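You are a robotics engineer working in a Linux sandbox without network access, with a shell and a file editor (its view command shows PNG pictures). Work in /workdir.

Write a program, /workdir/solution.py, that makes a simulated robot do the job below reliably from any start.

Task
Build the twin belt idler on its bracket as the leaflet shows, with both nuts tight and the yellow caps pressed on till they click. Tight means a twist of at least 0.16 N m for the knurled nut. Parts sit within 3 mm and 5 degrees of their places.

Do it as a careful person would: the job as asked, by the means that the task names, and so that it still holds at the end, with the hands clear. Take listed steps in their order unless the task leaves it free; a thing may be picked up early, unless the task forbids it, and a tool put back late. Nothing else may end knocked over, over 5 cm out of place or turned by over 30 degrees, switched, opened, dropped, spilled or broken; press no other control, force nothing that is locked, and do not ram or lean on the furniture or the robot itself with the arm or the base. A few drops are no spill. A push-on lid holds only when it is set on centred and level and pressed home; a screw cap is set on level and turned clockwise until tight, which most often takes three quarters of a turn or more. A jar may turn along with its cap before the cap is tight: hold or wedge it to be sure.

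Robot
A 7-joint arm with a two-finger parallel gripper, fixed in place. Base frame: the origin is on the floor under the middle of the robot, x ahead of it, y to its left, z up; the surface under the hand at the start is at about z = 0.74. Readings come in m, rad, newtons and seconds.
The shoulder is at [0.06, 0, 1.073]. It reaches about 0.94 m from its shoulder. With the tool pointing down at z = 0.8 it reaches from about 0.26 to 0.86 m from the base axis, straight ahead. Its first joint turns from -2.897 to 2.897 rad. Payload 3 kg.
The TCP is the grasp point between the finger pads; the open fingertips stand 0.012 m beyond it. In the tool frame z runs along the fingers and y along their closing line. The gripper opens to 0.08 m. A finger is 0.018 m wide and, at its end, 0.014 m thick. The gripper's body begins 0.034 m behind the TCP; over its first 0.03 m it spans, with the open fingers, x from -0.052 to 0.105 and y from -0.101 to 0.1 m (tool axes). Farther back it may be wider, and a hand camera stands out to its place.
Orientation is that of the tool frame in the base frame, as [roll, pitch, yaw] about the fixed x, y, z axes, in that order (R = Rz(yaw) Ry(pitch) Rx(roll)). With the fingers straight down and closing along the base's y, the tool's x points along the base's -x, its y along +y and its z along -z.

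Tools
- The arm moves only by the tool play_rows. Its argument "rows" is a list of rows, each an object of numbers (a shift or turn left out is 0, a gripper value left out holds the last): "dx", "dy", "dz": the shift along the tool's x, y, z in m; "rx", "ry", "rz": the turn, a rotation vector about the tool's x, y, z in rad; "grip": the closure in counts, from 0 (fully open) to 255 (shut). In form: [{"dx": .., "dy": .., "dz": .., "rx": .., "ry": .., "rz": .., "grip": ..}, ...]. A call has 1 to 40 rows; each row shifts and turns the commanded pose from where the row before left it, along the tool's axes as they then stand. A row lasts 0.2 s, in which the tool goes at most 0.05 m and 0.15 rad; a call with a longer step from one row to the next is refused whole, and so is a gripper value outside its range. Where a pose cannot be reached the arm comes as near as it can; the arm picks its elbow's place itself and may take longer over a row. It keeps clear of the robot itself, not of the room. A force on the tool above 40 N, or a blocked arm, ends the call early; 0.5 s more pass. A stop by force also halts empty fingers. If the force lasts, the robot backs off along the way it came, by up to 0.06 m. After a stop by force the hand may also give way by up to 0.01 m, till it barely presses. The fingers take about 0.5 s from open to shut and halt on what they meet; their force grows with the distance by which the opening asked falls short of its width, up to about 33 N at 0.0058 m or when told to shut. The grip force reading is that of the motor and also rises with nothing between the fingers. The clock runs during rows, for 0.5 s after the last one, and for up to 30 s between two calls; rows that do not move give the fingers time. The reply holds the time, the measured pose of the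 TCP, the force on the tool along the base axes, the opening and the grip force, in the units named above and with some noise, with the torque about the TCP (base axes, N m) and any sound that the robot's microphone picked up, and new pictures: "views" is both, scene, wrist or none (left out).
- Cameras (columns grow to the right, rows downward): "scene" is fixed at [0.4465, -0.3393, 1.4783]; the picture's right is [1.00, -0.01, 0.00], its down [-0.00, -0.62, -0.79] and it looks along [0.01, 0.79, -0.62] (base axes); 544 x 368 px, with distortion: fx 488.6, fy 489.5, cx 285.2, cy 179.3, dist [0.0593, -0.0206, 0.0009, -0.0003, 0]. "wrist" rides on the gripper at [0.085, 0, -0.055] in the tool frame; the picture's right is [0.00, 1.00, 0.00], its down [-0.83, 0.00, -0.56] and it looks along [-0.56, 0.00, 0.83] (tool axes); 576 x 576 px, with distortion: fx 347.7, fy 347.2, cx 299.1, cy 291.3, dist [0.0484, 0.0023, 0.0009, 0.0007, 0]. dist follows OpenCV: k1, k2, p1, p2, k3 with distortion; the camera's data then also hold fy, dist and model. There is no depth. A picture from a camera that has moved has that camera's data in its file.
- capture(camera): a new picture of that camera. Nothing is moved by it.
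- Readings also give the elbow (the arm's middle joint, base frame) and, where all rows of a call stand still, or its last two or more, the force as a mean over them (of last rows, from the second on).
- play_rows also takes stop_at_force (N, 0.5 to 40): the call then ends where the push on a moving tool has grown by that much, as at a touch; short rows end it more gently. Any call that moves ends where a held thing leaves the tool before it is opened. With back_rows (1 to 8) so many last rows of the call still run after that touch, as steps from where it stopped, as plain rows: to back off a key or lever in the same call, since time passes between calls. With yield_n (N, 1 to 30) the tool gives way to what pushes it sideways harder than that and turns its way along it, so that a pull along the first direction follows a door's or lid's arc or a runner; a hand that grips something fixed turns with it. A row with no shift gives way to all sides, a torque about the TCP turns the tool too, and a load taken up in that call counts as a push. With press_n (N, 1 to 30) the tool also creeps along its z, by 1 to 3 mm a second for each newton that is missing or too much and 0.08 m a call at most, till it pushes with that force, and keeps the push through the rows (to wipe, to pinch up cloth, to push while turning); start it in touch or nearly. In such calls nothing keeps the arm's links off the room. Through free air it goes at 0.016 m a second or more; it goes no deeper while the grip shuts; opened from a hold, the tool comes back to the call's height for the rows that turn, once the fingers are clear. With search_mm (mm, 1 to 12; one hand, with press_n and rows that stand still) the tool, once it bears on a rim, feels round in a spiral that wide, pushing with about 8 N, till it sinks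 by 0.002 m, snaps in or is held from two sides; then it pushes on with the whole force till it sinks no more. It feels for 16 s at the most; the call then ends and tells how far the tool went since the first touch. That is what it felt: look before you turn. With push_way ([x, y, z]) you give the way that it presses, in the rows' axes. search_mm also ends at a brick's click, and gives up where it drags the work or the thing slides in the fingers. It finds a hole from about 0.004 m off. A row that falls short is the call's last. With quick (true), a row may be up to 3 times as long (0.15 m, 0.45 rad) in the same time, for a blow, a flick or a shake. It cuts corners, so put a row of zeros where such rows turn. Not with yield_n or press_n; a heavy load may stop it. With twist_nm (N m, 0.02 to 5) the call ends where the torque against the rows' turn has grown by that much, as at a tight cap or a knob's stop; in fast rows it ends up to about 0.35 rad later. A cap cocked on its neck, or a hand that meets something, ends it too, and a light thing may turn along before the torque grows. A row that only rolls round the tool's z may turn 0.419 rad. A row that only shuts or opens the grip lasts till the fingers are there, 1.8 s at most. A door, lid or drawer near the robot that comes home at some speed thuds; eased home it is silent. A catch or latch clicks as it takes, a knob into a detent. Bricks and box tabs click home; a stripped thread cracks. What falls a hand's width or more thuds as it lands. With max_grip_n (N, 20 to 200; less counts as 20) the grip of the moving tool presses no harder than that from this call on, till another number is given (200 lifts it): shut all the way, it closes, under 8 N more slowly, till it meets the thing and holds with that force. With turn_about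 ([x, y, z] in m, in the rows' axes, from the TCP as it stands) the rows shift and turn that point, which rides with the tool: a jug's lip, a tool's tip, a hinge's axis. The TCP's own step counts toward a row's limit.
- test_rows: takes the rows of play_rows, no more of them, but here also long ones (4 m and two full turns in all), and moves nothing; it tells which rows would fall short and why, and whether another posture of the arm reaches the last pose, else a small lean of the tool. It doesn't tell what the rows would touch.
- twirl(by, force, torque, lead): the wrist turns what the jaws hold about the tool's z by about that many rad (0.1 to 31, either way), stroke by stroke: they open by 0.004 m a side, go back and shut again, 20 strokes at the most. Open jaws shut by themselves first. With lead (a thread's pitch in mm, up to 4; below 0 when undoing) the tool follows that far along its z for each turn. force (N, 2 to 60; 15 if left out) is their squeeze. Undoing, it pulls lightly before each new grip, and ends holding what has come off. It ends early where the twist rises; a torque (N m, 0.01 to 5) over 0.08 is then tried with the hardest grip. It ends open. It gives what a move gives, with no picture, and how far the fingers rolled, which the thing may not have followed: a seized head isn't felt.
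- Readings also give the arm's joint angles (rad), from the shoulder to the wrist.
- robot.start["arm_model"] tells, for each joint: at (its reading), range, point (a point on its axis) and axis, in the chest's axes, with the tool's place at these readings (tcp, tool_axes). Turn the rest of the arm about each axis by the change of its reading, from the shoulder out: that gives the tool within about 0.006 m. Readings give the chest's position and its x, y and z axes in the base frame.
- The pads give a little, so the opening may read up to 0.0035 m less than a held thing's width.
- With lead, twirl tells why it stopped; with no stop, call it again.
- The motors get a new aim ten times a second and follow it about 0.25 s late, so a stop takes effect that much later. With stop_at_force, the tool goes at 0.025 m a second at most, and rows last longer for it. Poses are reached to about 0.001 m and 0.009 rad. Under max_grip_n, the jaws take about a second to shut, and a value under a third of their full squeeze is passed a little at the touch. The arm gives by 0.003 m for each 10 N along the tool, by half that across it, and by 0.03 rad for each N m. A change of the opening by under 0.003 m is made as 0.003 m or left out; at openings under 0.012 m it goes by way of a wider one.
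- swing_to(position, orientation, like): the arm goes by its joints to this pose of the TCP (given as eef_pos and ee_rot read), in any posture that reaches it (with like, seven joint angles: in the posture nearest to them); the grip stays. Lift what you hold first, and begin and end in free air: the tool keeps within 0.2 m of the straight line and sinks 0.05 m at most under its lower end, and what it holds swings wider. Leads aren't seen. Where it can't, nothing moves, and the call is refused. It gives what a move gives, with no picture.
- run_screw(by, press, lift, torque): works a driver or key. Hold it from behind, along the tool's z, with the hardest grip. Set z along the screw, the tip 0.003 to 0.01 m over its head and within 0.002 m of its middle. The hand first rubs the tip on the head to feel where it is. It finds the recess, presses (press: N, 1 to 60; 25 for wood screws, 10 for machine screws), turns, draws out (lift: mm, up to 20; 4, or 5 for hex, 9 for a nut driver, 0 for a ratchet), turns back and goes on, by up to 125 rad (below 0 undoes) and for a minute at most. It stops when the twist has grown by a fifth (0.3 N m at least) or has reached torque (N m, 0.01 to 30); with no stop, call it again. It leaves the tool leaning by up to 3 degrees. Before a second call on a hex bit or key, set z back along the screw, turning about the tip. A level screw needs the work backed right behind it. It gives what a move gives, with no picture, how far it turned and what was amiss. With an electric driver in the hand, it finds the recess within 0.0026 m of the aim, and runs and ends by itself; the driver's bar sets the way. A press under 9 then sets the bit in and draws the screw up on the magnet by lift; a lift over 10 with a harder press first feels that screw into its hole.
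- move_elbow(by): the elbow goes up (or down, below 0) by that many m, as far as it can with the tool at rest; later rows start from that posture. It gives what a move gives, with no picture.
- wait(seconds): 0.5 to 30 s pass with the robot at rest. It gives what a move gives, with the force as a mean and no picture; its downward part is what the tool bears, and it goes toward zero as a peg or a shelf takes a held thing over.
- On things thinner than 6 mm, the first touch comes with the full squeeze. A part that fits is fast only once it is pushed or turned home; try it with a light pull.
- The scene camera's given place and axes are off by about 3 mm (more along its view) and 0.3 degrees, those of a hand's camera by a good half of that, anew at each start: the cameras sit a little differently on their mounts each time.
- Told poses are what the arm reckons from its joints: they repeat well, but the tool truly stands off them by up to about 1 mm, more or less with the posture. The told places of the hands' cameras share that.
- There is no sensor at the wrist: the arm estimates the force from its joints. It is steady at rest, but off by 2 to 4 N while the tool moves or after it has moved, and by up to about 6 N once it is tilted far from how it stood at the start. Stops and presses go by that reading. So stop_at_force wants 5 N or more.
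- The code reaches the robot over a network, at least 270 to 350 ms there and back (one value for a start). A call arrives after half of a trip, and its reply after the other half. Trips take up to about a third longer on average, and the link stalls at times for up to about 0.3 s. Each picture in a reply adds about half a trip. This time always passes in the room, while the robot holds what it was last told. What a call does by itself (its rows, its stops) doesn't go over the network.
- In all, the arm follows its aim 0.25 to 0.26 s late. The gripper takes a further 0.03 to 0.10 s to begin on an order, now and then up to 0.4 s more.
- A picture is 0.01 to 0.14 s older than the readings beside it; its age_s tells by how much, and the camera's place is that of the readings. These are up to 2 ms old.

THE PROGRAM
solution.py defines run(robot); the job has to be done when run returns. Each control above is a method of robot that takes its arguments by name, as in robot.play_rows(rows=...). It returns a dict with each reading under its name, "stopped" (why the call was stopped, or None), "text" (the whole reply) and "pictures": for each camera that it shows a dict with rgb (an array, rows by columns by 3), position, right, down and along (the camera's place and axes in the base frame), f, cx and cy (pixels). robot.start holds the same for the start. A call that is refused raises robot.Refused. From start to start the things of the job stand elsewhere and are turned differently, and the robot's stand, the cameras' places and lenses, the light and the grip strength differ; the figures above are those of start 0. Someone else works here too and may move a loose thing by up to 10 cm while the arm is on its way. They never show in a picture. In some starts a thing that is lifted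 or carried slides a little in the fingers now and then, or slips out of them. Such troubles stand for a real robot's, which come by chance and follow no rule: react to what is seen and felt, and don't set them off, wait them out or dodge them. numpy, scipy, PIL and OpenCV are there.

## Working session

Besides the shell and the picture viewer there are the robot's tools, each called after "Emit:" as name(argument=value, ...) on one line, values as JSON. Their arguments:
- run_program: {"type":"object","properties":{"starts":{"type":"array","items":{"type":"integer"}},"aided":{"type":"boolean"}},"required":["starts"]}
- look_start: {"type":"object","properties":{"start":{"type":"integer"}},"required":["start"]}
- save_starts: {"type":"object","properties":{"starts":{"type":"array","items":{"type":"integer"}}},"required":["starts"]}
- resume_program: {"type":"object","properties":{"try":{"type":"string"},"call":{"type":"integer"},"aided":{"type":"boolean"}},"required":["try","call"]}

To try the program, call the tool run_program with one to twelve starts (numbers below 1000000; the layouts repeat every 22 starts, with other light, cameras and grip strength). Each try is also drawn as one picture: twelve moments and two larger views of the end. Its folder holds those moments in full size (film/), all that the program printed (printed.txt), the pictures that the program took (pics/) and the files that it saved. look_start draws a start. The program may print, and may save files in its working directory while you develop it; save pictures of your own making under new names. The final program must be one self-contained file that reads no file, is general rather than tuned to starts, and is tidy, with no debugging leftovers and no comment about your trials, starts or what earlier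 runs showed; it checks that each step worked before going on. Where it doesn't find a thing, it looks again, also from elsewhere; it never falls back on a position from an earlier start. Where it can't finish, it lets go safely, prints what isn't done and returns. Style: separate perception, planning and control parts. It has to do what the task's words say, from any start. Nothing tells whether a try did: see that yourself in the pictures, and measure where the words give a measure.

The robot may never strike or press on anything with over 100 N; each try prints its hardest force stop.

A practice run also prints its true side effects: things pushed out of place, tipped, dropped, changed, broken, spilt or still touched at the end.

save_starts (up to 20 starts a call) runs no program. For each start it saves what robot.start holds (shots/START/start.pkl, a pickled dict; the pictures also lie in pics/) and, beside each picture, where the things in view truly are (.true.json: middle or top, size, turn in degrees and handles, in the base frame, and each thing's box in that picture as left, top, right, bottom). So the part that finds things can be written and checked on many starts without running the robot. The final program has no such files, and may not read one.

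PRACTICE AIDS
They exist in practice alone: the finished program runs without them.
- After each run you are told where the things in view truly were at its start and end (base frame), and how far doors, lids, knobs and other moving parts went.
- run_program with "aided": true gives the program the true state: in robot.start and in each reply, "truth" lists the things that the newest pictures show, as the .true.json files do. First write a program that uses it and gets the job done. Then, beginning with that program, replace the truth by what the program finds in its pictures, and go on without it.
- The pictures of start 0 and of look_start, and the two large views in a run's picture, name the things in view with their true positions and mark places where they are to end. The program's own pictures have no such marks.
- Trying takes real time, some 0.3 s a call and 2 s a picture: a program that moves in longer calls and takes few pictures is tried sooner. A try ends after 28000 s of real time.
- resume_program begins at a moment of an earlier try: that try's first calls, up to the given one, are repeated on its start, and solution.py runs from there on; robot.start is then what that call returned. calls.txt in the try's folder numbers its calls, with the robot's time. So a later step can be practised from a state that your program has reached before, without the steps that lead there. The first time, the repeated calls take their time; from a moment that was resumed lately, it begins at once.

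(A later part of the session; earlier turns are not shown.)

```bash
cd /workdir; wc -l src/*; cat src/00_model.py src/10_view.py
```

```text
  263 src/00_model.py
  243 src/10_view.py
  328 src/20_parts.py
  287 src/30_plan.py
  158 src/40_arm.py
  415 src/50_job.py
 1694 total
"""Build the twin belt idler on its bracket, in the order of the leaflet.

The file has five parts: the model (what the things and the hand measure),
perception, planning, control, and the job that ties them together.
Lengths are in metres and angles in radians.
"""
from contextlib import suppress
from dataclasses import dataclass, field, replace
from functools import cached_property
from itertools import product

import cv2
import numpy as np
from scipy.optimize import least_squares
from scipy.spatial.transform import Rotation

# =============================================================================
# Model
# =============================================================================

MM = 0.001
UP = np.array([0.0, 0.0, 1.0])
ROUGH_TABLE_Z = 0.74
CARD_HEIGHT = 8 * MM

# The bracket's frame: origin in the middle of the plate's top, x away from the
# label, y to the left of someone who reads it.
PLATE_HEIGHT = 22 * MM
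PLATE_HALF = np.array([32, 114.1]) * MM
FIXTURE_HEIGHT = 6 * MM
FIXTURE_HALF = np.array([52, 134]) * MM
SLABS = (PLATE_HALF, 0.0), (FIXTURE_HALF, FIXTURE_HEIGHT - PLATE_HEIGHT)    # with the heights of their tops
HOLE_Y, HOLE_RADIUS = 94 * MM, 10.2 * MM
STUD_Y, STUD_RADIUS, STUD_TOP = 42 * MM, 6 * MM, 76 * MM
LEFT, RIGHT = 1, -1


def unit(v):
    return v / np.linalg.norm(v, axis=-1, keepdims=True)


def turn(vector):
    """The rotation matrix of a rotation vector."""
    return Rotation.from_rotvec(vector).as_matrix()


def wrap(angle):
    return (angle + np.pi) % (2 * np.pi) - np.pi


def level(angle):
    """The level unit vector that has this bearing."""
    return np.array([np.cos(angle), np.sin(angle), 0.0])


def lattice(*ticks):
    """All the points that have these coordinates."""
    return np.stack(np.meshgrid(*ticks, indexing="ij"), -1).reshape(-1, len(ticks))


@dataclass(frozen=True)
class Bracket:
    origin: np.ndarray
    yaw: float

    def point(self, x, y, z=0.0):
        return self.origin + turn(self.yaw * UP) @ [x, y, z]

    @property
    def table_z(self):
        return self.origin[2] - PLATE_HEIGHT

    @cached_property
    def surface(self):
        """Points all over the tops of the plate and of the fixture under it."""
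        tops = [lattice(*(np.linspace(-half, half, round(half / (3 * MM))) for half in halves), [z])
                for halves, z in SLABS]
        return self.origin + np.vstack(tops) @ turn(self.yaw * UP).T


@dataclass(frozen=True, eq=False)
class Kind:
    """A kind of round part, standing the right way up."""
    name: str
    colour: str
    drums: np.ndarray   # (radius, bottom, top) of each cylinder it is made of, from the foot up
    rims: np.ndarray    # (radius, height) of each circle that shows on its top, the outermost first
    bore: float         # radius of the hole in its top
    hold: float         # height of the fingers' lowest edge above its foot

    @property
    def height(self):
        return self.drums[-1, 2]

    @property
    def radius(self):
        return self.drums[:, 0].max()

    @property
    def width(self):
        """Its width where it is gripped."""
        return 2 * self.drums[-1, 0]

    @cached_property
    def surface(self):
        return np.vstack([drum_surface(*drum) for drum in self.drums])


def drum_surface(radius, bottom, top):
    """Points all over a cylinder's side and top."""
    rings = [(radius, z) for z in np.linspace(bottom, top, 2 + int((top - bottom) / (6 * MM)))]
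    rings += [(inner, top) for inner in np.arange(radius - 5 * MM, 0, -5 * MM)]
    return np.array([r * level(angle) + z * UP for r, z in rings for angle in np.arange(16) * np.pi / 8])


def kind_in_mm(name, colour, drums, rims, bore, hold):
    return Kind(name, colour, np.array(drums) * MM, np.array(rims) * MM, bore * MM, hold * MM)


MOUNT = kind_in_mm("rubber mount", "black", [(9.3, 0, 12), (15, 12, 21)], [(14.9, 20.7), (7.1, 21)], 6.2, 10)
LINER = kind_in_mm("liner", "yellow", [(5.5, 0, 18), (11, 18, 26)], [(10.8, 25.7), (3.9, 24.9)], 3.9, 15)
SPACER = kind_in_mm("spacer", "yellow", [(12, 0, 10)], [(12, 9.6), (6.3, 9.5)], 6.3, 2.5)
BEARING = kind_in_mm("bearing", "red", [(16, 0, 10)], [(16, 9.5), (13.7, 9.6), (8.9, 9.7), (6.3, 9.5)], 6.3, 2.5)
TUBE = kind_in_mm("tube", "steel", [(9, 0, 14)], [(9, 13.6), (6.3, 13.5)], 6.3, 4)
PLAIN_PULLEY = kind_in_mm("plain pulley", "steel", [(28, 0, 32)], [(28, 31.6), (16.2, 31)], 16.2, 21)
RIBBED_PULLEY = kind_in_mm("ribbed pulley", "black", [(28, 0, 3), (26, 3, 29), (28, 29, 32)],
                           [(28, 31.6), (16.2, 31)], 16.2, 21)
SHIELD = kind_in_mm("shield", "steel", [(23, 0, 2), (12, 2.7, 10)], [(12, 9.6), (6.3, 9.5)], 6.3, 4.5)
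NUT = kind_in_mm("nut", "black", [(15, 1.2, 12)], [(14.9, 11.3), (5.3, 11.4)], 5.3, 3)
CAP = kind_in_mm("cap", "yellow", [(9, 0, 15)], [(9, 12.7), (6.9, 15)], 0, 5)
KINDS = (MOUNT, LINER, SPACER, BEARING, TUBE, PLAIN_PULLEY, RIBBED_PULLEY, SHIELD, NUT, CAP)
REVERSIBLE = (SPACER, BEARING, TUBE, PLAIN_PULLEY, RIBBED_PULLEY, NUT)     # the same either way up


@dataclass(frozen=True, eq=False)
class Part:
    kind: Kind
    foot: np.ndarray    # the middle of its underside
    score: float = 1.0  # how well pictures bear it out
    looks: int = 0      # how many pictures show it
    axes: np.ndarray = field(default_factory=lambda: np.eye(3))
    among: tuple = ()   # drums on the same axis that hide some of it
    squash: float = 0.0  # the share by which a grip narrows it along its y

    @classmethod
    def around(cls, kind, middle, axis):
        """The part that has its middle there and its top towards axis."""
        axes = turn(np.arccos(np.clip(axis[2], -1, 1)) * level(np.arctan2(axis[1], axis[0]) + np.pi / 2))
        return cls(kind, middle - kind.height / 2 * axis, axes=axes)

    def placed(self, points):
        return self.foot + points @ self.axes.T

    @property
    def middle(self):
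        return self.placed(self.kind.height / 2 * UP)

    @property
    def axis(self):
        return self.axes[:, 2]

    @property
    def tilt(self):
        return np.arccos(np.clip(self.axis[2], -1, 1))

    @property
    def surface(self):
        return self.placed(self.kind.surface)

    @property
    def lowest(self):
        return self.surface[:, 2].min()


@dataclass(frozen=True)
class Step:
    """A part and its seat on the bracket."""
    kind: Kind
    y: float
    seat: float         # height of its foot above the plate once it is fitted
    entry: float        # height at which its foot meets the stud or the hole

    def __str__(self):
        return f"{'left' if self.y > 0 else 'right'} {self.kind.name}"


# The leaflet's steps.
STEPS = [Step(kind, side * y, seat * MM, entry * MM) for left, right, y, seat, entry in [
    (MOUNT, MOUNT, HOLE_Y, -12, 0), (LINER, LINER, HOLE_Y, -9, 9),
    (SPACER, SPACER, STUD_Y, 0, 76), (BEARING, BEARING, STUD_Y, 10, 76), (TUBE, TUBE, STUD_Y, 20, 76),
    (PLAIN_PULLEY, RIBBED_PULLEY, STUD_Y, 11, 76), (BEARING, BEARING, STUD_Y, 34, 76),
    (SHIELD, SHIELD, STUD_Y, 44, 76), (NUT, NUT, STUD_Y, 54.5, 76), (CAP, CAP, STUD_Y, 66.5, 76),
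] for kind, side in ((left, LEFT), (right, RIGHT))]
UNFASTENED = {NUT: 65.1 * MM, CAP: 70 * MM}     # heights of their feet when they are just set on
THREAD_ANGLE = 12 * np.pi                       # from there to the nut's seat
THREAD_LEAD = 1.5 * MM / (2 * np.pi)
TIGHT = 0.16                                    # N m

LEAFLET_WIDTH, LEAFLET_HEIGHT, LEAFLET_SLOPE = 0.43, 0.28, 0.33


@dataclass(frozen=True)
class Leaflet:
    foot: np.ndarray    # the middle of its lower edge
    yaw: float          # the bearing it leans back to

    @cached_property
    def surface(self):
        half = LEAFLET_WIDTH / 2 + 10 * MM
        paper = lattice([0.0], np.arange(-half, half, 8 * MM), np.arange(0, LEAFLET_HEIGHT, 8 * MM))
        paper[:, 0] += LEAFLET_SLOPE * paper[:, 2]
        return self.foot + paper @ turn(self.yaw * UP).T


SHOULDER = np.array([0.06, 0.0, 1.073])
FULL_OPENING, FINGER_TIP, FINGER_HALF_WIDTH = 80 * MM, 12 * MM, 9 * MM


def bearing(point):
    """The bearing of a point from the shoulder."""
    return np.arctan2(point[1] - SHOULDER[1], point[0] - SHOULDER[0])


def distance(point):
    """The level distance of a point from the shoulder."""
    return np.linalg.norm((point - SHOULDER)[:2])


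def finger_boxes(opening):
    """Both fingers as (low corner, high corner) boxes in the tool's frame."""
    one = np.array([[(-9, 0, -6), (9, 15, 12)], [(-10, 6, -15), (10, 22, -6)], [(-10, 10, -34), (10, 28, -15)]]) * MM
    one = one + [0, opening / 2, 0]
    return np.vstack([one, np.sort(one * [1, -1, 1], axis=1)])


# The gripper's body in two tiers, its plug, the camera, the camera's stalk and the wrist.
BODY_BOXES = np.array([[(-23, -101, -60), (23, 101, -34)], [(-32, -104, -100), (32, 104, -60)],
                       [(-53, -16, -81), (-29, 16, -44)], [(73, -13, -84), (110, 13, -49)],
                       [(30, -8, -100), (80, 8, -66)], [(-50, -50, -300), (50, 50, -100)]]) * MM


@dataclass(frozen=True)
class Pose:
    """A pose of the hand with its closing line level.

    heading is the bearing of the camera's side of the hand, counted on past a
    full turn as the wrist winds up; a positive lean lifts that side.
    """
    tcp: np.ndarray
    heading: float
    lean: float = 0.0

    @property
    def axes(self):
        return turn(self.heading * UP) @ turn([0, -self.lean, 0]) @ np.diag([1.0, -1.0, -1.0])

    def shifted(self, by):
        return replace(self, tcp=self.tcp + by)

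    def at_height(self, z):
        return replace(self, tcp=np.r_[self.tcp[:2], z])


# =============================================================================
# Perception
# =============================================================================

WHITE = 200.0


class View:
    """A picture and its camera. mount corrects the camera's told place and axes."""

    def __init__(self, picture, mount=np.zeros(6)):
        self.rgb = picture["rgb"].astype(np.float32)
        self.rgb *= WHITE / max(np.percentile(self.rgb.mean(2), 97), 60.0)
        self.matrix = np.array([[picture["f"], 0, picture["cx"]],
                                [0, picture.get("fy", picture["f"]), picture["cy"]], [0, 0, 1.0]])
        self.distortion = np.array(picture.get("dist", np.zeros(5)), float)
        left, _, right = np.linalg.svd(np.column_stack([picture[k] for k in ("right", "down", "along")]))
        self.told_eye, self.told_axes = np.array(picture["position"], float), left @ right
        self.hidden = np.zeros(self.rgb.shape[:2], np.uint8)
        self.remount(mount)

    @cached_property
    def grain(self):
        return edge_grain(self.rgb)

    def remount(self, mount):
        self.eye = self.told_eye + self.told_axes @ mount[:3]
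        self.axes = self.told_axes @ turn(mount[3:])
        return self

    def project(self, points):
        local = (points - self.eye) @ self.axes
        depth = np.maximum(local[..., 2], 0.01)
        x, y = local[..., 0] / depth, local[..., 1] / depth
        k1, k2, p1, p2, k3 = self.distortion
        r2 = np.minimum(x * x + y * y, 2.0)
        gain = 1 + r2 * (k1 + r2 * (k2 + r2 * k3))
        bent = np.stack([x * gain + 2 * p1 * x * y + p2 * (r2 + 2 * x * x),
                         y * gain + 2 * p2 * x * y + p1 * (r2 + 2 * y * y)], -1)
        return bent * self.matrix.diagonal()[:2] + self.matrix[:2, 2]

    def on_plane(self, pixels, z):
        """Where the rays of these pixels meet the level plane at height z."""
        flat = cv2.undistortPoints(np.array(pixels, float).reshape(-1, 1, 2), self.matrix, self.distortion)
        rays = np.c_[flat[:, 0], np.ones(len(flat))] @ self.axes.T
        return self.eye + rays * ((z - self.eye[2]) / np.minimum(rays[:, 2], -0.05))[:, None]

    def contains(self, pixels, margin=3):
        size = np.array(self.rgb.shape[1::-1])
        return ((pixels > margin) & (pixels < size - 1 - margin)).all(-1)

    def hide(self, corners):
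        """Mark what a convex body with these corners covers."""
        hull = cv2.convexHull(self.project(corners).round().astype(np.int32))
        cv2.fillConvexPoly(self.hidden, hull, 1)
        cv2.polylines(self.hidden, [hull], True, 1, 5)

    def hide_fingers(self, tcp, axes, opening):
        for box in finger_boxes(opening):
            self.hide(tcp + lattice(*box.T) @ axes.T)

    def explain(self, outlines):
        """Take these known outlines, and all long straight edges, out of what the picture offers for matching."""
        edges = cv2.Canny(cv2.convertScaleAbs(cv2.GaussianBlur(self.rgb, (0, 0), 0.8)), 25, 60)
        straight = cv2.HoughLinesP(edges, 1, np.pi / 360, 45, minLineLength=70, maxLineGap=3)
        dashes = [] if straight is None else list(straight.reshape(-1, 2, 2))
        for points, tangents in outlines:
            ends = [self.project(points + end * tangents) for end in (-2 * MM, 2 * MM)]
            dashes += list(np.stack(ends, 1).round().astype(np.int32))
        self.grain[cv2.polylines(np.zeros_like(self.hidden), dashes, False, 1, 3) > 0] = 0

    def sees(self, points):
        pixels = self.project(points)
        return self.contains(pixels) & (sample(self.hidden, pixels, cv2.INTER_NEAREST) == 0)

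    def trace(self, points, tangents):
        """The pixels of points on curves, and the curves' unit normals in the picture."""
        pixels = self.project(points)
        along = unit(self.project(points + 0.1 * MM * tangents) - pixels + 1e-9)
        return pixels, along[..., ::-1] * [1, -1]

    def nearest_edges(self, points, tangents, reach):
        """Search across the curves for edges: their pixels, their normals, and which were found."""
        pixels, normals = self.trace(points, tangents)
        offsets = np.arange(-reach - 1, reach + 1.01, 0.25)
        across = pixels[:, None] + offsets[:, None] * normals[:, None]
        along = (normals[:, ::-1] * [1, -1])[:, None]
        profile = np.mean([sample(self.rgb, across + s * along, cv2.INTER_CUBIC) for s in (-1.5, -0.5, 0.5, 1.5)], 0)
        slope = np.linalg.norm(profile[:, 8:] - profile[:, :-8], axis=2)
        before, here, after, offsets = slope[:, :-2], slope[:, 1:-1], slope[:, 2:], offsets[5:-5]
        merit = ((here >= before) & (here >= after) & (here > 8)) * np.sqrt(here) * np.exp(-(offsets / reach) ** 2)
        best = np.arange(len(pixels)), merit.argmax(1)
        bend = before[best] - 2 * here[best] + after[best] - 1e-6
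        shift = offsets[best[1]] + 0.125 * np.clip((before[best] - after[best]) / bend, -1, 1)
        return pixels + shift[:, None] * normals, normals, (merit[best] > 0) & self.contains(pixels, reach + 2)

    def misfit(self, points, edges):
        """How many pixels these points lie off the edges that were found for them."""
        pixels, normals, found = edges
        return ((self.project(points) - pixels) * normals).sum(1)[found]


def sample(image, pixels, interpolation=cv2.INTER_LINEAR):
    """The picture's values at an array of pixels of any shape."""
    flat = pixels.reshape(-1, 2).astype(np.float32)
    grid = np.resize(flat, (len(flat) // 1024 + 1, 1024, 2))
    values = cv2.remap(image, grid, None, interpolation).reshape(grid.size // 2, -1)
    return values[:len(flat)].reshape(pixels.shape[:-1] + image.shape[2:])


def is_red(rgb):
    red, green, blue = np.moveaxis(rgb, -1, 0)
    return (red > 1.35 * green + 6) & (red > 1.25 * blue + 6) & (green - blue < 0.4 * (red - blue))


def is_yellow(rgb):
    red, green, blue = np.moveaxis(rgb, -1, 0)
    return (green > 1.25 * blue + 8) & (red > 0.9 * green) & (green - blue > 0.45 * (red - blue))


def is_black(rgb):
    return rgb.max(-1) < 0.42 * WHITE


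def is_steel(rgb):
    return (rgb.min(-1) > 0.3 * WHITE) & (rgb.max(-1) < 1.35 * rgb.min(-1))


def is_table(rgb):
    return rgb[..., 2] > 1.3 * rgb[..., 0]


COLOURS = {"red": is_red, "yellow": is_yellow, "black": is_black, "steel": is_steel}


def circle(radius, z, count, centre=(0.0, 0.0)):
    """Points and tangents of a level circle."""
    angle = (np.arange(count) + 0.5) * 2 * np.pi / count
    cos, sin = np.cos(angle), np.sin(angle)
    return np.c_[centre[0] + radius * cos, centre[1] + radius * sin, np.full(count, z)], np.c_[-sin, cos, 0 * cos]


def line(start, end, count):
    """Points and tangents of a straight line."""
    start, end = np.array(start, float), np.array(end, float)
    return start + np.outer((np.arange(count) + 0.5) / count, end - start), np.tile(unit(end - start), (count, 1))


def joined(curves):
    return tuple(np.vstack(column) for column in zip(*curves))


# ----- the bracket -----------------------------------------------------------

def spot_brackets(view):
    """Red patches that may be the fixture, as (rough bracket, whether it is seen whole); likeliest first."""
    smooth = cv2.GaussianBlur(view.rgb, (0, 0), 0.8)
    red = is_red(smooth)
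    count, labels = cv2.connectedComponents(cv2.dilate(red.astype(np.uint8), np.ones((5, 5))))
    yellow = np.argwhere(is_yellow(smooth))[:, ::-1]
    plate_z = ROUGH_TABLE_Z + PLATE_HEIGHT
    yellow = view.on_plane(yellow, plate_z) if len(yellow) else np.zeros((0, 3))
    spots = []
    for label in range(1, count):
        pixels = np.argwhere(red & (labels == label))[:, ::-1]
        if len(pixels) < 60:
            continue
        patch = view.on_plane(pixels, ROUGH_TABLE_Z + FIXTURE_HEIGHT)
        centre, size, angle = cv2.minAreaRect(patch[:, :2].astype(np.float32))
        origin, yaw = np.r_[centre, plate_z], np.radians(angle) + (np.pi / 2 if size[0] > size[1] else 0)
        local = (yellow - origin) @ turn(yaw * UP)
        tag = local[(abs(local[:, 0]) < 45 * MM) & (abs(local[:, 1]) < 35 * MM), 0]
        if len(tag) > 8 and np.median(tag) > 0:
            yaw += np.pi
        error = abs(np.sort(size) - 2 * FIXTURE_HALF).max() + (0.05 if len(tag) <= 8 else 0)
        if 0.08 < max(size) < 0.4 and 0.3 < np.linalg.norm(centre) < 1.0:
            spots.append((error, Bracket(origin, yaw)))
    return [(bracket, error < 20 * MM) for error, bracket in sorted(spots, key=lambda spot: spot[0])]


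def _plate_curves():
    x, y = PLATE_HALF
    return joined([line([x, -y, 0], [x, y, 0], 40), line([-x, -y, 0], [-x, y, 0], 40),
                   line([-x, y, 0], [x, y, 0], 20), line([-x, -y, 0], [x, -y, 0], 20),
                   line([-17.8 * MM, -29 * MM, 0], [-17.8 * MM, 29 * MM, 0], 12),
                   line([-31 * MM, 30.1 * MM, 0], [-19 * MM, 30.1 * MM, 0], 5),
                   line([-31 * MM, -30.1 * MM, 0], [-19 * MM, -30.1 * MM, 0], 5),
                   circle(HOLE_RADIUS, 0, 24, (0, HOLE_Y)), circle(HOLE_RADIUS, 0, 24, (0, -HOLE_Y))])


PLATE_CURVES = _plate_curves()


def plate_outline(bracket):
    """The edges of the plate's top, its label and its holes."""
    axes = turn(bracket.yaw * UP)
    return bracket.origin + PLATE_CURVES[0] @ axes.T, PLATE_CURVES[1] @ axes.T


def softened(misfit, scale):
    """Residuals whose squares add up to a Cauchy loss, so that stray edges count little."""
    return np.sign(misfit) * scale * np.sqrt(np.log1p((misfit / scale) ** 2))


def fit_bracket(view, guess, spread, reaches):
    """Fit the plate to one picture. Gives the bracket and the share of its visible edges that match."""
    spread = np.array([spread, spread, spread, 8 * spread])
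    step, bracket = np.zeros(4), guess

    def moved(step):
        return Bracket(guess.origin + step[:3] * spread[:3], guess.yaw + step[3] * spread[3])

    for reach in reaches:
        points, tangents = plate_outline(bracket)
        seen = view.sees(points)
        if seen.sum() < 20:
            return guess, 0.0
        edges = view.nearest_edges(points[seen], tangents[seen], reach)
        step = least_squares(lambda s: np.r_[softened(view.misfit(plate_outline(moved(s))[0][seen], edges),
                                                      reach / 5), 0.7 * s], step).x
        bracket = moved(step)
    return bracket, (abs(view.misfit(plate_outline(bracket)[0][seen], edges)) < 0.7).sum() / seen.sum()


def calibrate(sightings):
    """The hand camera's mount that makes all (view, bracket) sightings agree, and that bracket."""
    measured = []
    for view, bracket in sightings:
        points, tangents = plate_outline(bracket)
        seen = view.sees(points)
        measured.append((view, seen, view.nearest_edges(points[seen], tangents[seen], 2.5)))

    def residuals(x, scale):
        points = plate_outline(Bracket(x[6:9], x[9]))[0]
        misfits = [view.remount(x[:6]).misfit(points[seen], edges) for view, seen, edges in measured]
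        return np.r_[softened(np.concatenate(misfits), scale), x[:3] / MM, x[3:6] / 0.002]

    x = np.r_[np.zeros(6), sightings[0][1].origin, sightings[0][1].yaw]
    for scale in (5.0, 0.5):
        x = least_squares(residuals, x, x_scale=MM, args=(scale,)).x
    return x[:6], Bracket(x[6:9], x[9]), np.median(abs(residuals(x, 5.0)))
```

```bash
cd /workdir; cat src/20_parts.py
```

```text
# ----- the leaflet and the cards ---------------------------------------------

def find_leaflet(views, bracket):
    """The leaflet's foot is the line behind the bracket along which the table gives way to white paper."""
    cell, reach = 4 * MM, 0.45
    along, behind = np.arange(-reach, reach, cell), np.arange(0.04, 0.3, cell)
    span, best = round(LEAFLET_WIDTH / cell), (0.0, None)
    for yaw in bracket.yaw + np.radians(np.arange(-30, 31)):
        grid = (bracket.point(0, 0, -PLATE_HEIGHT) + behind[:, None, None] * level(yaw)
                + along[:, None] * level(yaw + np.pi / 2))
        votes, looks = 0.0, 1e-6
        for view in views:
            paper, seen = sample(view.rgb, view.project(grid))[..., 0] > 0.58 * WHITE, view.sees(grid)
            seen = seen[2:] & seen[:-2]
            votes, looks = votes + (seen & paper[2:] & ~paper[:-2]), looks + seen
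        share = cv2.blur(votes / looks, (span, 1), borderType=cv2.BORDER_CONSTANT)
        i, j = np.unravel_index(share.argmax(), share.shape)
        if share[i, j] > best[0]:
            best = share[i, j], Leaflet(grid[i + 1, j], yaw)
    return best[1] if best[0] > 0.35 else None


def find_cards(views, bracket):
    """Points all over the kits' cards: the places at their height where no picture shows the table."""
    ticks = np.arange(-0.55, 0.55, 6 * MM)
    grid = bracket.point(0, 0, CARD_HEIGHT - PLATE_HEIGHT) + lattice(ticks, ticks, [0.0]).reshape(len(ticks), -1, 3)
    seen = np.array([view.sees(grid) for view in views])
    table = np.array([is_table(sample(cv2.blur(view.rgb, (3, 3)), view.project(grid))) for view in views])
    raised = (seen.any(0) & ~(seen & table).any(0)).astype(np.uint8)
    return grid[cv2.morphologyEx(raised, cv2.MORPH_OPEN, np.ones((3, 3))) > 0]


# ----- the loose parts -------------------------------------------------------

CHAMFER, CAP_SOCKET = 0.5 * MM, 5.3 * MM


def part_outline(part, eye, flank_points=5):
    """Points and tangents of the edges that an eye sees of a part, in the part's own frame."""
    kind, eye = part.kind, (eye - part.foot) @ part.axes
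    brim = kind.rims[:, 1].min()
    if kind in REVERSIBLE and eye[2] < 0:
        points, tangents = part_outline(Part(kind, np.zeros(3)), kind.height * UP - eye, flank_points)
        return kind.height * UP - points, tangents
    curves = [circle(radius, z, 40) for radius, z in [*kind.rims, (kind.bore or CAP_SOCKET, CHAMFER)]]
    away, towards = np.hypot(*eye[:2]), np.arctan2(eye[1], eye[0])
    for radius, bottom, top in kind.drums:
        if top - bottom > 2.5 * MM:
            curves.append(circle(radius, bottom + CHAMFER, 40))
        if top < kind.height:
            curves.append(circle(radius, top, 40))
        if away > radius and top - bottom > 5 * MM:
            for side in (LEFT, RIGHT):
                flank = radius * level(towards + side * np.arccos(radius / away))
                curves.append(line(flank + bottom * UP, flank + min(top, brim) * UP, flank_points))
    points, tangents = joined(curves)
    x, y, z = (points + np.arange(1, 60, 1.5)[:, None, None] * MM * unit(eye - points)).T
    off_axis = np.hypot(x, y)
    walls = [(kind.bore + 0.1 * MM, radius, bottom + CHAMFER, min(top, brim)) for radius, bottom, top in kind.drums]
    covered = np.any([(off_axis >= inner) & (off_axis < outer - 0.2 * MM) & (z > bottom) & (z < top)
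                      for inner, outer, bottom, top in walls + [(0.0, *drum) for drum in part.among]], (0, 2))
    return points[~covered] * [1 + 0.6 * part.squash, 1 - part.squash, 1], tangents[~covered]


def placed_outline(part, eye):
    """The same edges in the base frame, thinned out so that the eye sees their points evenly spread."""
    points, tangents = part_outline(part, eye, 12)
    points, ray = part.placed(points), unit(part.middle - eye)
    across = np.linalg.svd(ray[None])[2][1:].T
    cells = np.floor((points - part.middle) @ across / (part.kind.radius / 7))
    kept = np.unique(cells @ [1, 1000], return_index=True)[1]
    return points[kept], tangents[kept] @ part.axes.T


def leeway(shifts, tilts=(0.0, 0.0), axes=np.eye(3)):
    """How far a part may be off, as rows of (shift, turn): in mm along the axes, and about the first two."""
    return np.block([[(axes * shifts * MM).T, np.zeros((3, 3))], [np.zeros((2, 3)), (axes[:, :2] * tilts).T]])


ON_ITS_FLOOR, ON_ITS_STUD, ANYHOW = leeway((3, 3, 0.3)), leeway((0.5, 0.5, 2)), leeway((3, 3, 3), (0.2, 0.2))
LEVEL_WAYS = np.eye(3)[:2]


def shifts_along(ways, reach, pitch=0.3 * MM):
    """A grid of shifts along these ways."""
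    return lattice(*[np.arange(-reach, reach, pitch)] * len(ways)) @ ways


def agreement(view, part, shifts):
    """For each shift of the part, how well the picture's edges agree with its outline, in all directions; at most 1."""
    points, tangents = placed_outline(part, view.eye)
    seen = view.sees(points)
    if seen.mean() < 0.5:
        return np.zeros(len(shifts))
    expected = doubled(*view.trace(points[seen], tangents[seen])[1].T)
    matches = (sample(view.grain, view.project(points[seen] + shifts[:, None])) * expected).sum(2)
    one_sided = np.linalg.norm(matches @ (expected - expected.mean(0)), axis=1) / seen.sum()
    return (matches.mean(1) - 0.5 * one_sided) * variety(expected)


def variety(grain):
    """1 for edges that run in all directions, down to 0 for parallel ones."""
    return min(1.0, 2.2 * (1 - np.linalg.norm(grain.mean(0))))


def likeliest(parts, count=None):
    return sorted(parts, key=lambda part: -part.score)[:count]


def best_shifted(views, part, shifts):
    """The part at the shift that agrees best with the pictures; small shifts are preferred."""
    scores, lengths = np.mean([agreement(view, part, shifts) for view in views], 0), np.linalg.norm(shifts, axis=1)
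    best = np.argmax(scores - 0.1 * lengths / lengths.max())
    return replace(part, foot=part.foot + shifts[best], score=scores[best])


def fit_part(views, guess, freedoms, reaches):
    """Fit a part to pictures, searching ever more narrowly for its edges."""
    outlines = [part_outline(guess, view.eye) for view in views]
    middle = guess.kind.height / 2 * UP

    def moved(step):
        change = step @ freedoms
        axes = turn(change[3:]) @ guess.axes
        return replace(guess, foot=guess.placed(middle) + change[:3] - axes @ middle, axes=axes)

    def residuals(step, measured, scale):
        part = moved(step)
        misfits = [view.misfit(part.placed(points), edges) for view, points, edges in measured]
        return np.r_[softened(np.concatenate(misfits), scale), step]

    step, part = np.zeros(len(freedoms)), guess
    for reach in reaches:
        measured = []
        for view, (points, tangents) in zip(views, outlines):
            seen = view.sees(part.placed(points))
            if seen.mean() > 0.5:
                edges = view.nearest_edges(part.placed(points[seen]), tangents[seen] @ part.axes.T, reach)
                measured.append((view, points[seen], edges))
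        if not measured:
            return replace(guess, score=0.0, looks=0)
        step = least_squares(residuals, step, args=(measured, reach / 4), ftol=1e-3).x
        part = moved(step)
    return replace(part, score=np.mean([likeness(view, part) for view, _, _ in measured]), looks=len(measured))


def pixels_apart(view, part, other):
    """How far the outlines of two fits of one part lie apart in the picture."""
    points = part_outline(part, view.eye)[0]
    return np.linalg.norm(view.project(part.placed(points)) - view.project(other.placed(points)), axis=1).mean()


def likeness(view, part):
    """How well the picture's edges and colour bear out the part, from 0 to 1."""
    kind, facing = part.kind, unit(view.eye - part.middle) @ part.axis

    def colours(points):
        return sample(view.rgb, view.project(points[view.sees(points)]))

    radii = [(kind.width / 2 + kind.bore) / 2]
    if kind is CAP:
        radii = np.array([1, 3, 5] if facing > 0 else [3, 6.5, 7.5]) * MM
    face = colours(part.placed(joined(circle(radius, kind.height * (facing > 0), 24) for radius in radii)[0]))
    if len(face) < 6:
        return 0.0
    hollow = np.percentile(face[:, 0], 10) < 0.7 * np.median(face[:, 0])
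    if kind is CAP and abs(facing) > 0.4 and hollow == (facing > 0):
        return 0.0
    coloured = COLOURS[kind.colour](face if part.tilt < 1 or kind is BEARING else colours(part.surface))
    return max(agreement(view, part, np.zeros((1, 3)))[0], 0.0) * min(1.0, 2 * coloured.mean())


def doubled(x, y):
    """Vectors with twice the angle, so that an edge counts the same whichever side is the darker."""
    return np.stack([x * x - y * y, 2 * x * y], -1)


def edge_grain(rgb):
    """The doubled direction of the edge at each pixel; its length goes from 0 to 1 with the edge's contrast."""
    tone = cv2.GaussianBlur(np.sqrt(rgb), (0, 0), 0.8)
    dx, dy = (cv2.Scharr(tone, cv2.CV_32F, *order) / 32 for order in ((1, 0), (0, 1)))
    return doubled(dx, dy).sum(2) / ((dx * dx + dy * dy).sum(2) + 0.03)[..., None]


def spot_tops(view, floor):
    """(kind, pixel) for each place where the picture shows the rings and the colour of that kind's top."""
    cell = (view.eye[2] - floor) / 280
    ticks = np.arange(-320, 320) * cell
    grid = view.on_plane([view.matrix[:2, 2]], floor) + np.dstack(np.meshgrid(ticks, ticks, [0.0]))
    pixels = view.project(grid)
    plan = sample(view.rgb, pixels)
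    grain = edge_grain(plan) * view.sees(grid)[..., None]

    def along_ring(image, radius, weight=lambda x, y: 1.0):
        x, y = np.meshgrid(*[np.arange(-round(radius) - 2, round(radius) + 3.0)] * 2)
        ring = np.maximum(0, 1 - abs(np.hypot(x, y) - radius))
        return cv2.filter2D(image.astype(np.float32), -1, ring * weight(x / radius, y / radius) / ring.sum())

    def roundness(radius):
        return sum(along_ring(grain[..., i], radius, lambda x, y: doubled(x, y)[..., i]) for i in (0, 1))

    spots = []
    for kind in KINDS:
        scale = (view.eye[2] - floor) / (view.eye[2] - floor - kind.height) / cell
        radii = [kind.radius - CHAMFER] if kind is CAP else kind.rims[:, 0]
        colour = along_ring(COLOURS[kind.colour](plan), scale * (kind.width / 2 + kind.bore) / 2)
        score = np.mean([roundness(scale * radius) for radius in radii], 0) * np.minimum(1, 2 * colour)
        peaks = (score == cv2.dilate(score, np.ones((15, 15)))) & (score > 0.3)
        spots += [(kind, pixel) for pixel in pixels[peaks][np.argsort(-score[peaks])[:10]]]
    return spots


def card_round(view, point, radius):
    """Whether a kit's white card, rather than the table, shows on a circle round the point."""
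    ring = circle(radius, point[2], 24, point)[0]
    colours = sample(view.rgb, view.project(ring[view.sees(ring)]))
    return is_steel(colours).sum() >= is_table(colours).sum()


def find_parts(views, floors, may_stand):
    """The upright parts in these pictures. Where two claim the same pixels, the better match has them."""
    claims = []
    for view in views:
        for kind, pixel in spot_tops(view, floors[0]):
            on_card, on_table = (view.on_plane([pixel], floor + kind.height)[0] - kind.height * UP for floor in floors)
            guess = Part(kind, on_card if card_round(view, on_card, kind.radius + 6 * MM) else on_table)
            known = any(claim.kind is kind and np.linalg.norm(claim.foot - guess.foot) < 2 * MM for claim in claims)
            if not known and may_stand(guess.foot) and likeness(view, guess) > 0.3:
                claims.append(fit_part(views, guess, ON_ITS_FLOOR, (3, 2)))
    parts = []
    for claim in likeliest(claims):
        if claim.score > 0.45 and not any(overlap(views, claim, part) for part in parts):
            parts.append(claim)
    return parts


def overlap(views, claim, part):
    """Whether two parts would stand in each other, or a view shows the claim's top within the part."""
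    top = claim.placed(claim.kind.height * UP)
    for view in views:
        hull = cv2.convexHull(view.project(part.surface).astype(np.float32))
        if view.sees(top[None])[0] and cv2.pointPolygonTest(hull, tuple(map(float, view.project(top))), False) > 0:
            return True
    return np.linalg.norm((claim.foot - part.foot)[:2]) < 0.8 * (claim.kind.radius + part.kind.radius)


# ----- parts that have strayed -----------------------------------------------

def directions(count):
    """Unit vectors spread evenly over the sphere, from straight up to straight down."""
    return [np.sqrt(1 - z * z) * level(2.39996 * i) + z * UP for i, z in enumerate(np.linspace(1, -1, count))]


def ways_to_lie(kind):
    """The directions that a part's axis may have."""
    return [axis for axis in directions(140) if axis[2] > -0.1 or kind not in REVERSIBLE]


def spot_strays(view, kind, point):
    """Ways for a part to lie near the point and at its height, matched tile by tile against the picture."""
    tile, guesses = 96, []
    grain, colour = cv2.GaussianBlur(view.grain, (0, 0), 1.0), COLOURS[kind.colour](view.rgb).astype(np.float32)
    for centre in product(*(range(tile // 2, size, tile) for size in view.rgb.shape[1::-1])):
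        middle = view.on_plane([centre], point[2])[0]
        if np.linalg.norm(middle - point) > 0.22:
            continue
        half = int(abs(view.project(middle + kind.radius * np.array(directions(20))) - centre).max() * 1.6) + 2
        window = np.dstack(np.meshgrid(*[np.arange(tile + 2 * half) - tile // 2 - half] * 2)) + centre
        patch = sample(grain, window) * (sample(view.hidden, window) == 0)[..., None]
        coloured = np.minimum(1, 8 * cv2.blur(sample(colour, window), (half, half))[half:-half, half:-half])
        in_tile = []
        for axis in ways_to_lie(kind) if coloured.max() > 0.5 else ():
            part = Part.around(kind, middle, axis)
            pixels, normals = view.trace(*placed_outline(part, view.eye))
            if variety(doubled(*normals.T)) < 1:
                continue
            stencil = np.zeros((2 * half + 1, 2 * half + 1, 2), np.float32)
            cells = np.clip((pixels - centre).round().astype(int) + half, 0, 2 * half)
            np.add.at(stencil, tuple(cells.T[::-1]), doubled(*normals.T) / len(pixels))
            _, score, _, peak = cv2.minMaxLoc(cv2.matchTemplate(patch, stencil, cv2.TM_CCORR) * coloured)
            found = view.on_plane([window[peak[1] + half, peak[0] + half]], point[2])[0]
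            in_tile.append(replace(Part.around(kind, found, axis), score=score))
        guesses += likeliest(in_tile, 8)
    return likeliest(guesses, 32)


def closeness(view, part):
    """The share of the part's outline that has an edge of the picture right on it."""
    points, tangents = placed_outline(part, view.eye)
    return (abs(view.misfit(points, view.nearest_edges(points, tangents, 2))) < 0.8).sum() / len(points)


def fit_stray(views, guess, freedoms):
    """Fit a rough guess. Its score also counts how closely the edges lie, since shading can mimic an outline."""
    part = fit_part(views, fit_part(views, guess, freedoms, (3,)), freedoms, (2, 2))
    close = [closeness(view, part) for view in views if view.sees(part.surface).mean() > 0.5]
    return replace(part, score=(part.score + min(np.mean(close), 2 * part.score)) / 2 if len(close) > 1 else 0.0)


def find_stray(views, kind, point, may_lie):
    """The best match in the pictures for a part near a point of the table that may lie in any way, on anything."""
    def fitted(guesses):
        return list(filter(may_lie, (fit_stray(views, guess, ANYHOW) for guess in guesses)))

    def evidence(part):
        """A match counts more where its outline is long and where the part would rest on flat ground."""
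        length = sum(len(placed_outline(part, view.eye)[0]) for view in views)
        afloat = abs(part.lowest - point[2] - np.array([0.0, CARD_HEIGHT, PLATE_HEIGHT])).min()
        return part.score * length ** 0.3 * (1.12 if abs(np.sin(2 * part.tilt)) < 0.25 and afloat < 2 * MM else 1.0)

    guesses = []
    for view in views:
        for guess in spot_strays(view, kind, point + 20 * MM * UP):
            ray = view.eye - guess.middle
            guesses.append(best_shifted(views, guess, np.outer(np.arange(-17, 65, 1.5) * MM, ray / ray[2])))
    fits = fitted(likeliest(filter(may_lie, guesses), 10))
    if not fits:
        return None
    middle, shifts = max(fits, key=evidence).middle, shifts_along(np.eye(3), 9 * MM, 1.5 * MM)
    turned = [best_shifted(views, Part.around(kind, middle, axis), shifts) for axis in ways_to_lie(kind)]
    of_each_tilt = [max(turned[i:i + 12], key=evidence) for i in range(0, len(turned), 12)]
    on_its_side = likeliest([best_shifted(views, Part.around(kind, middle, level(angle)), shifts)
                             for angle in np.arange(0, 2 * np.pi, 0.2)], 4)
    best = max(fits + fitted(of_each_tilt + on_its_side), key=evidence)
    upright = fit_stray(views, turned[0], leeway((3, 3, 3)))
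    return upright if evidence(upright) > 0.95 * evidence(best) else best
```

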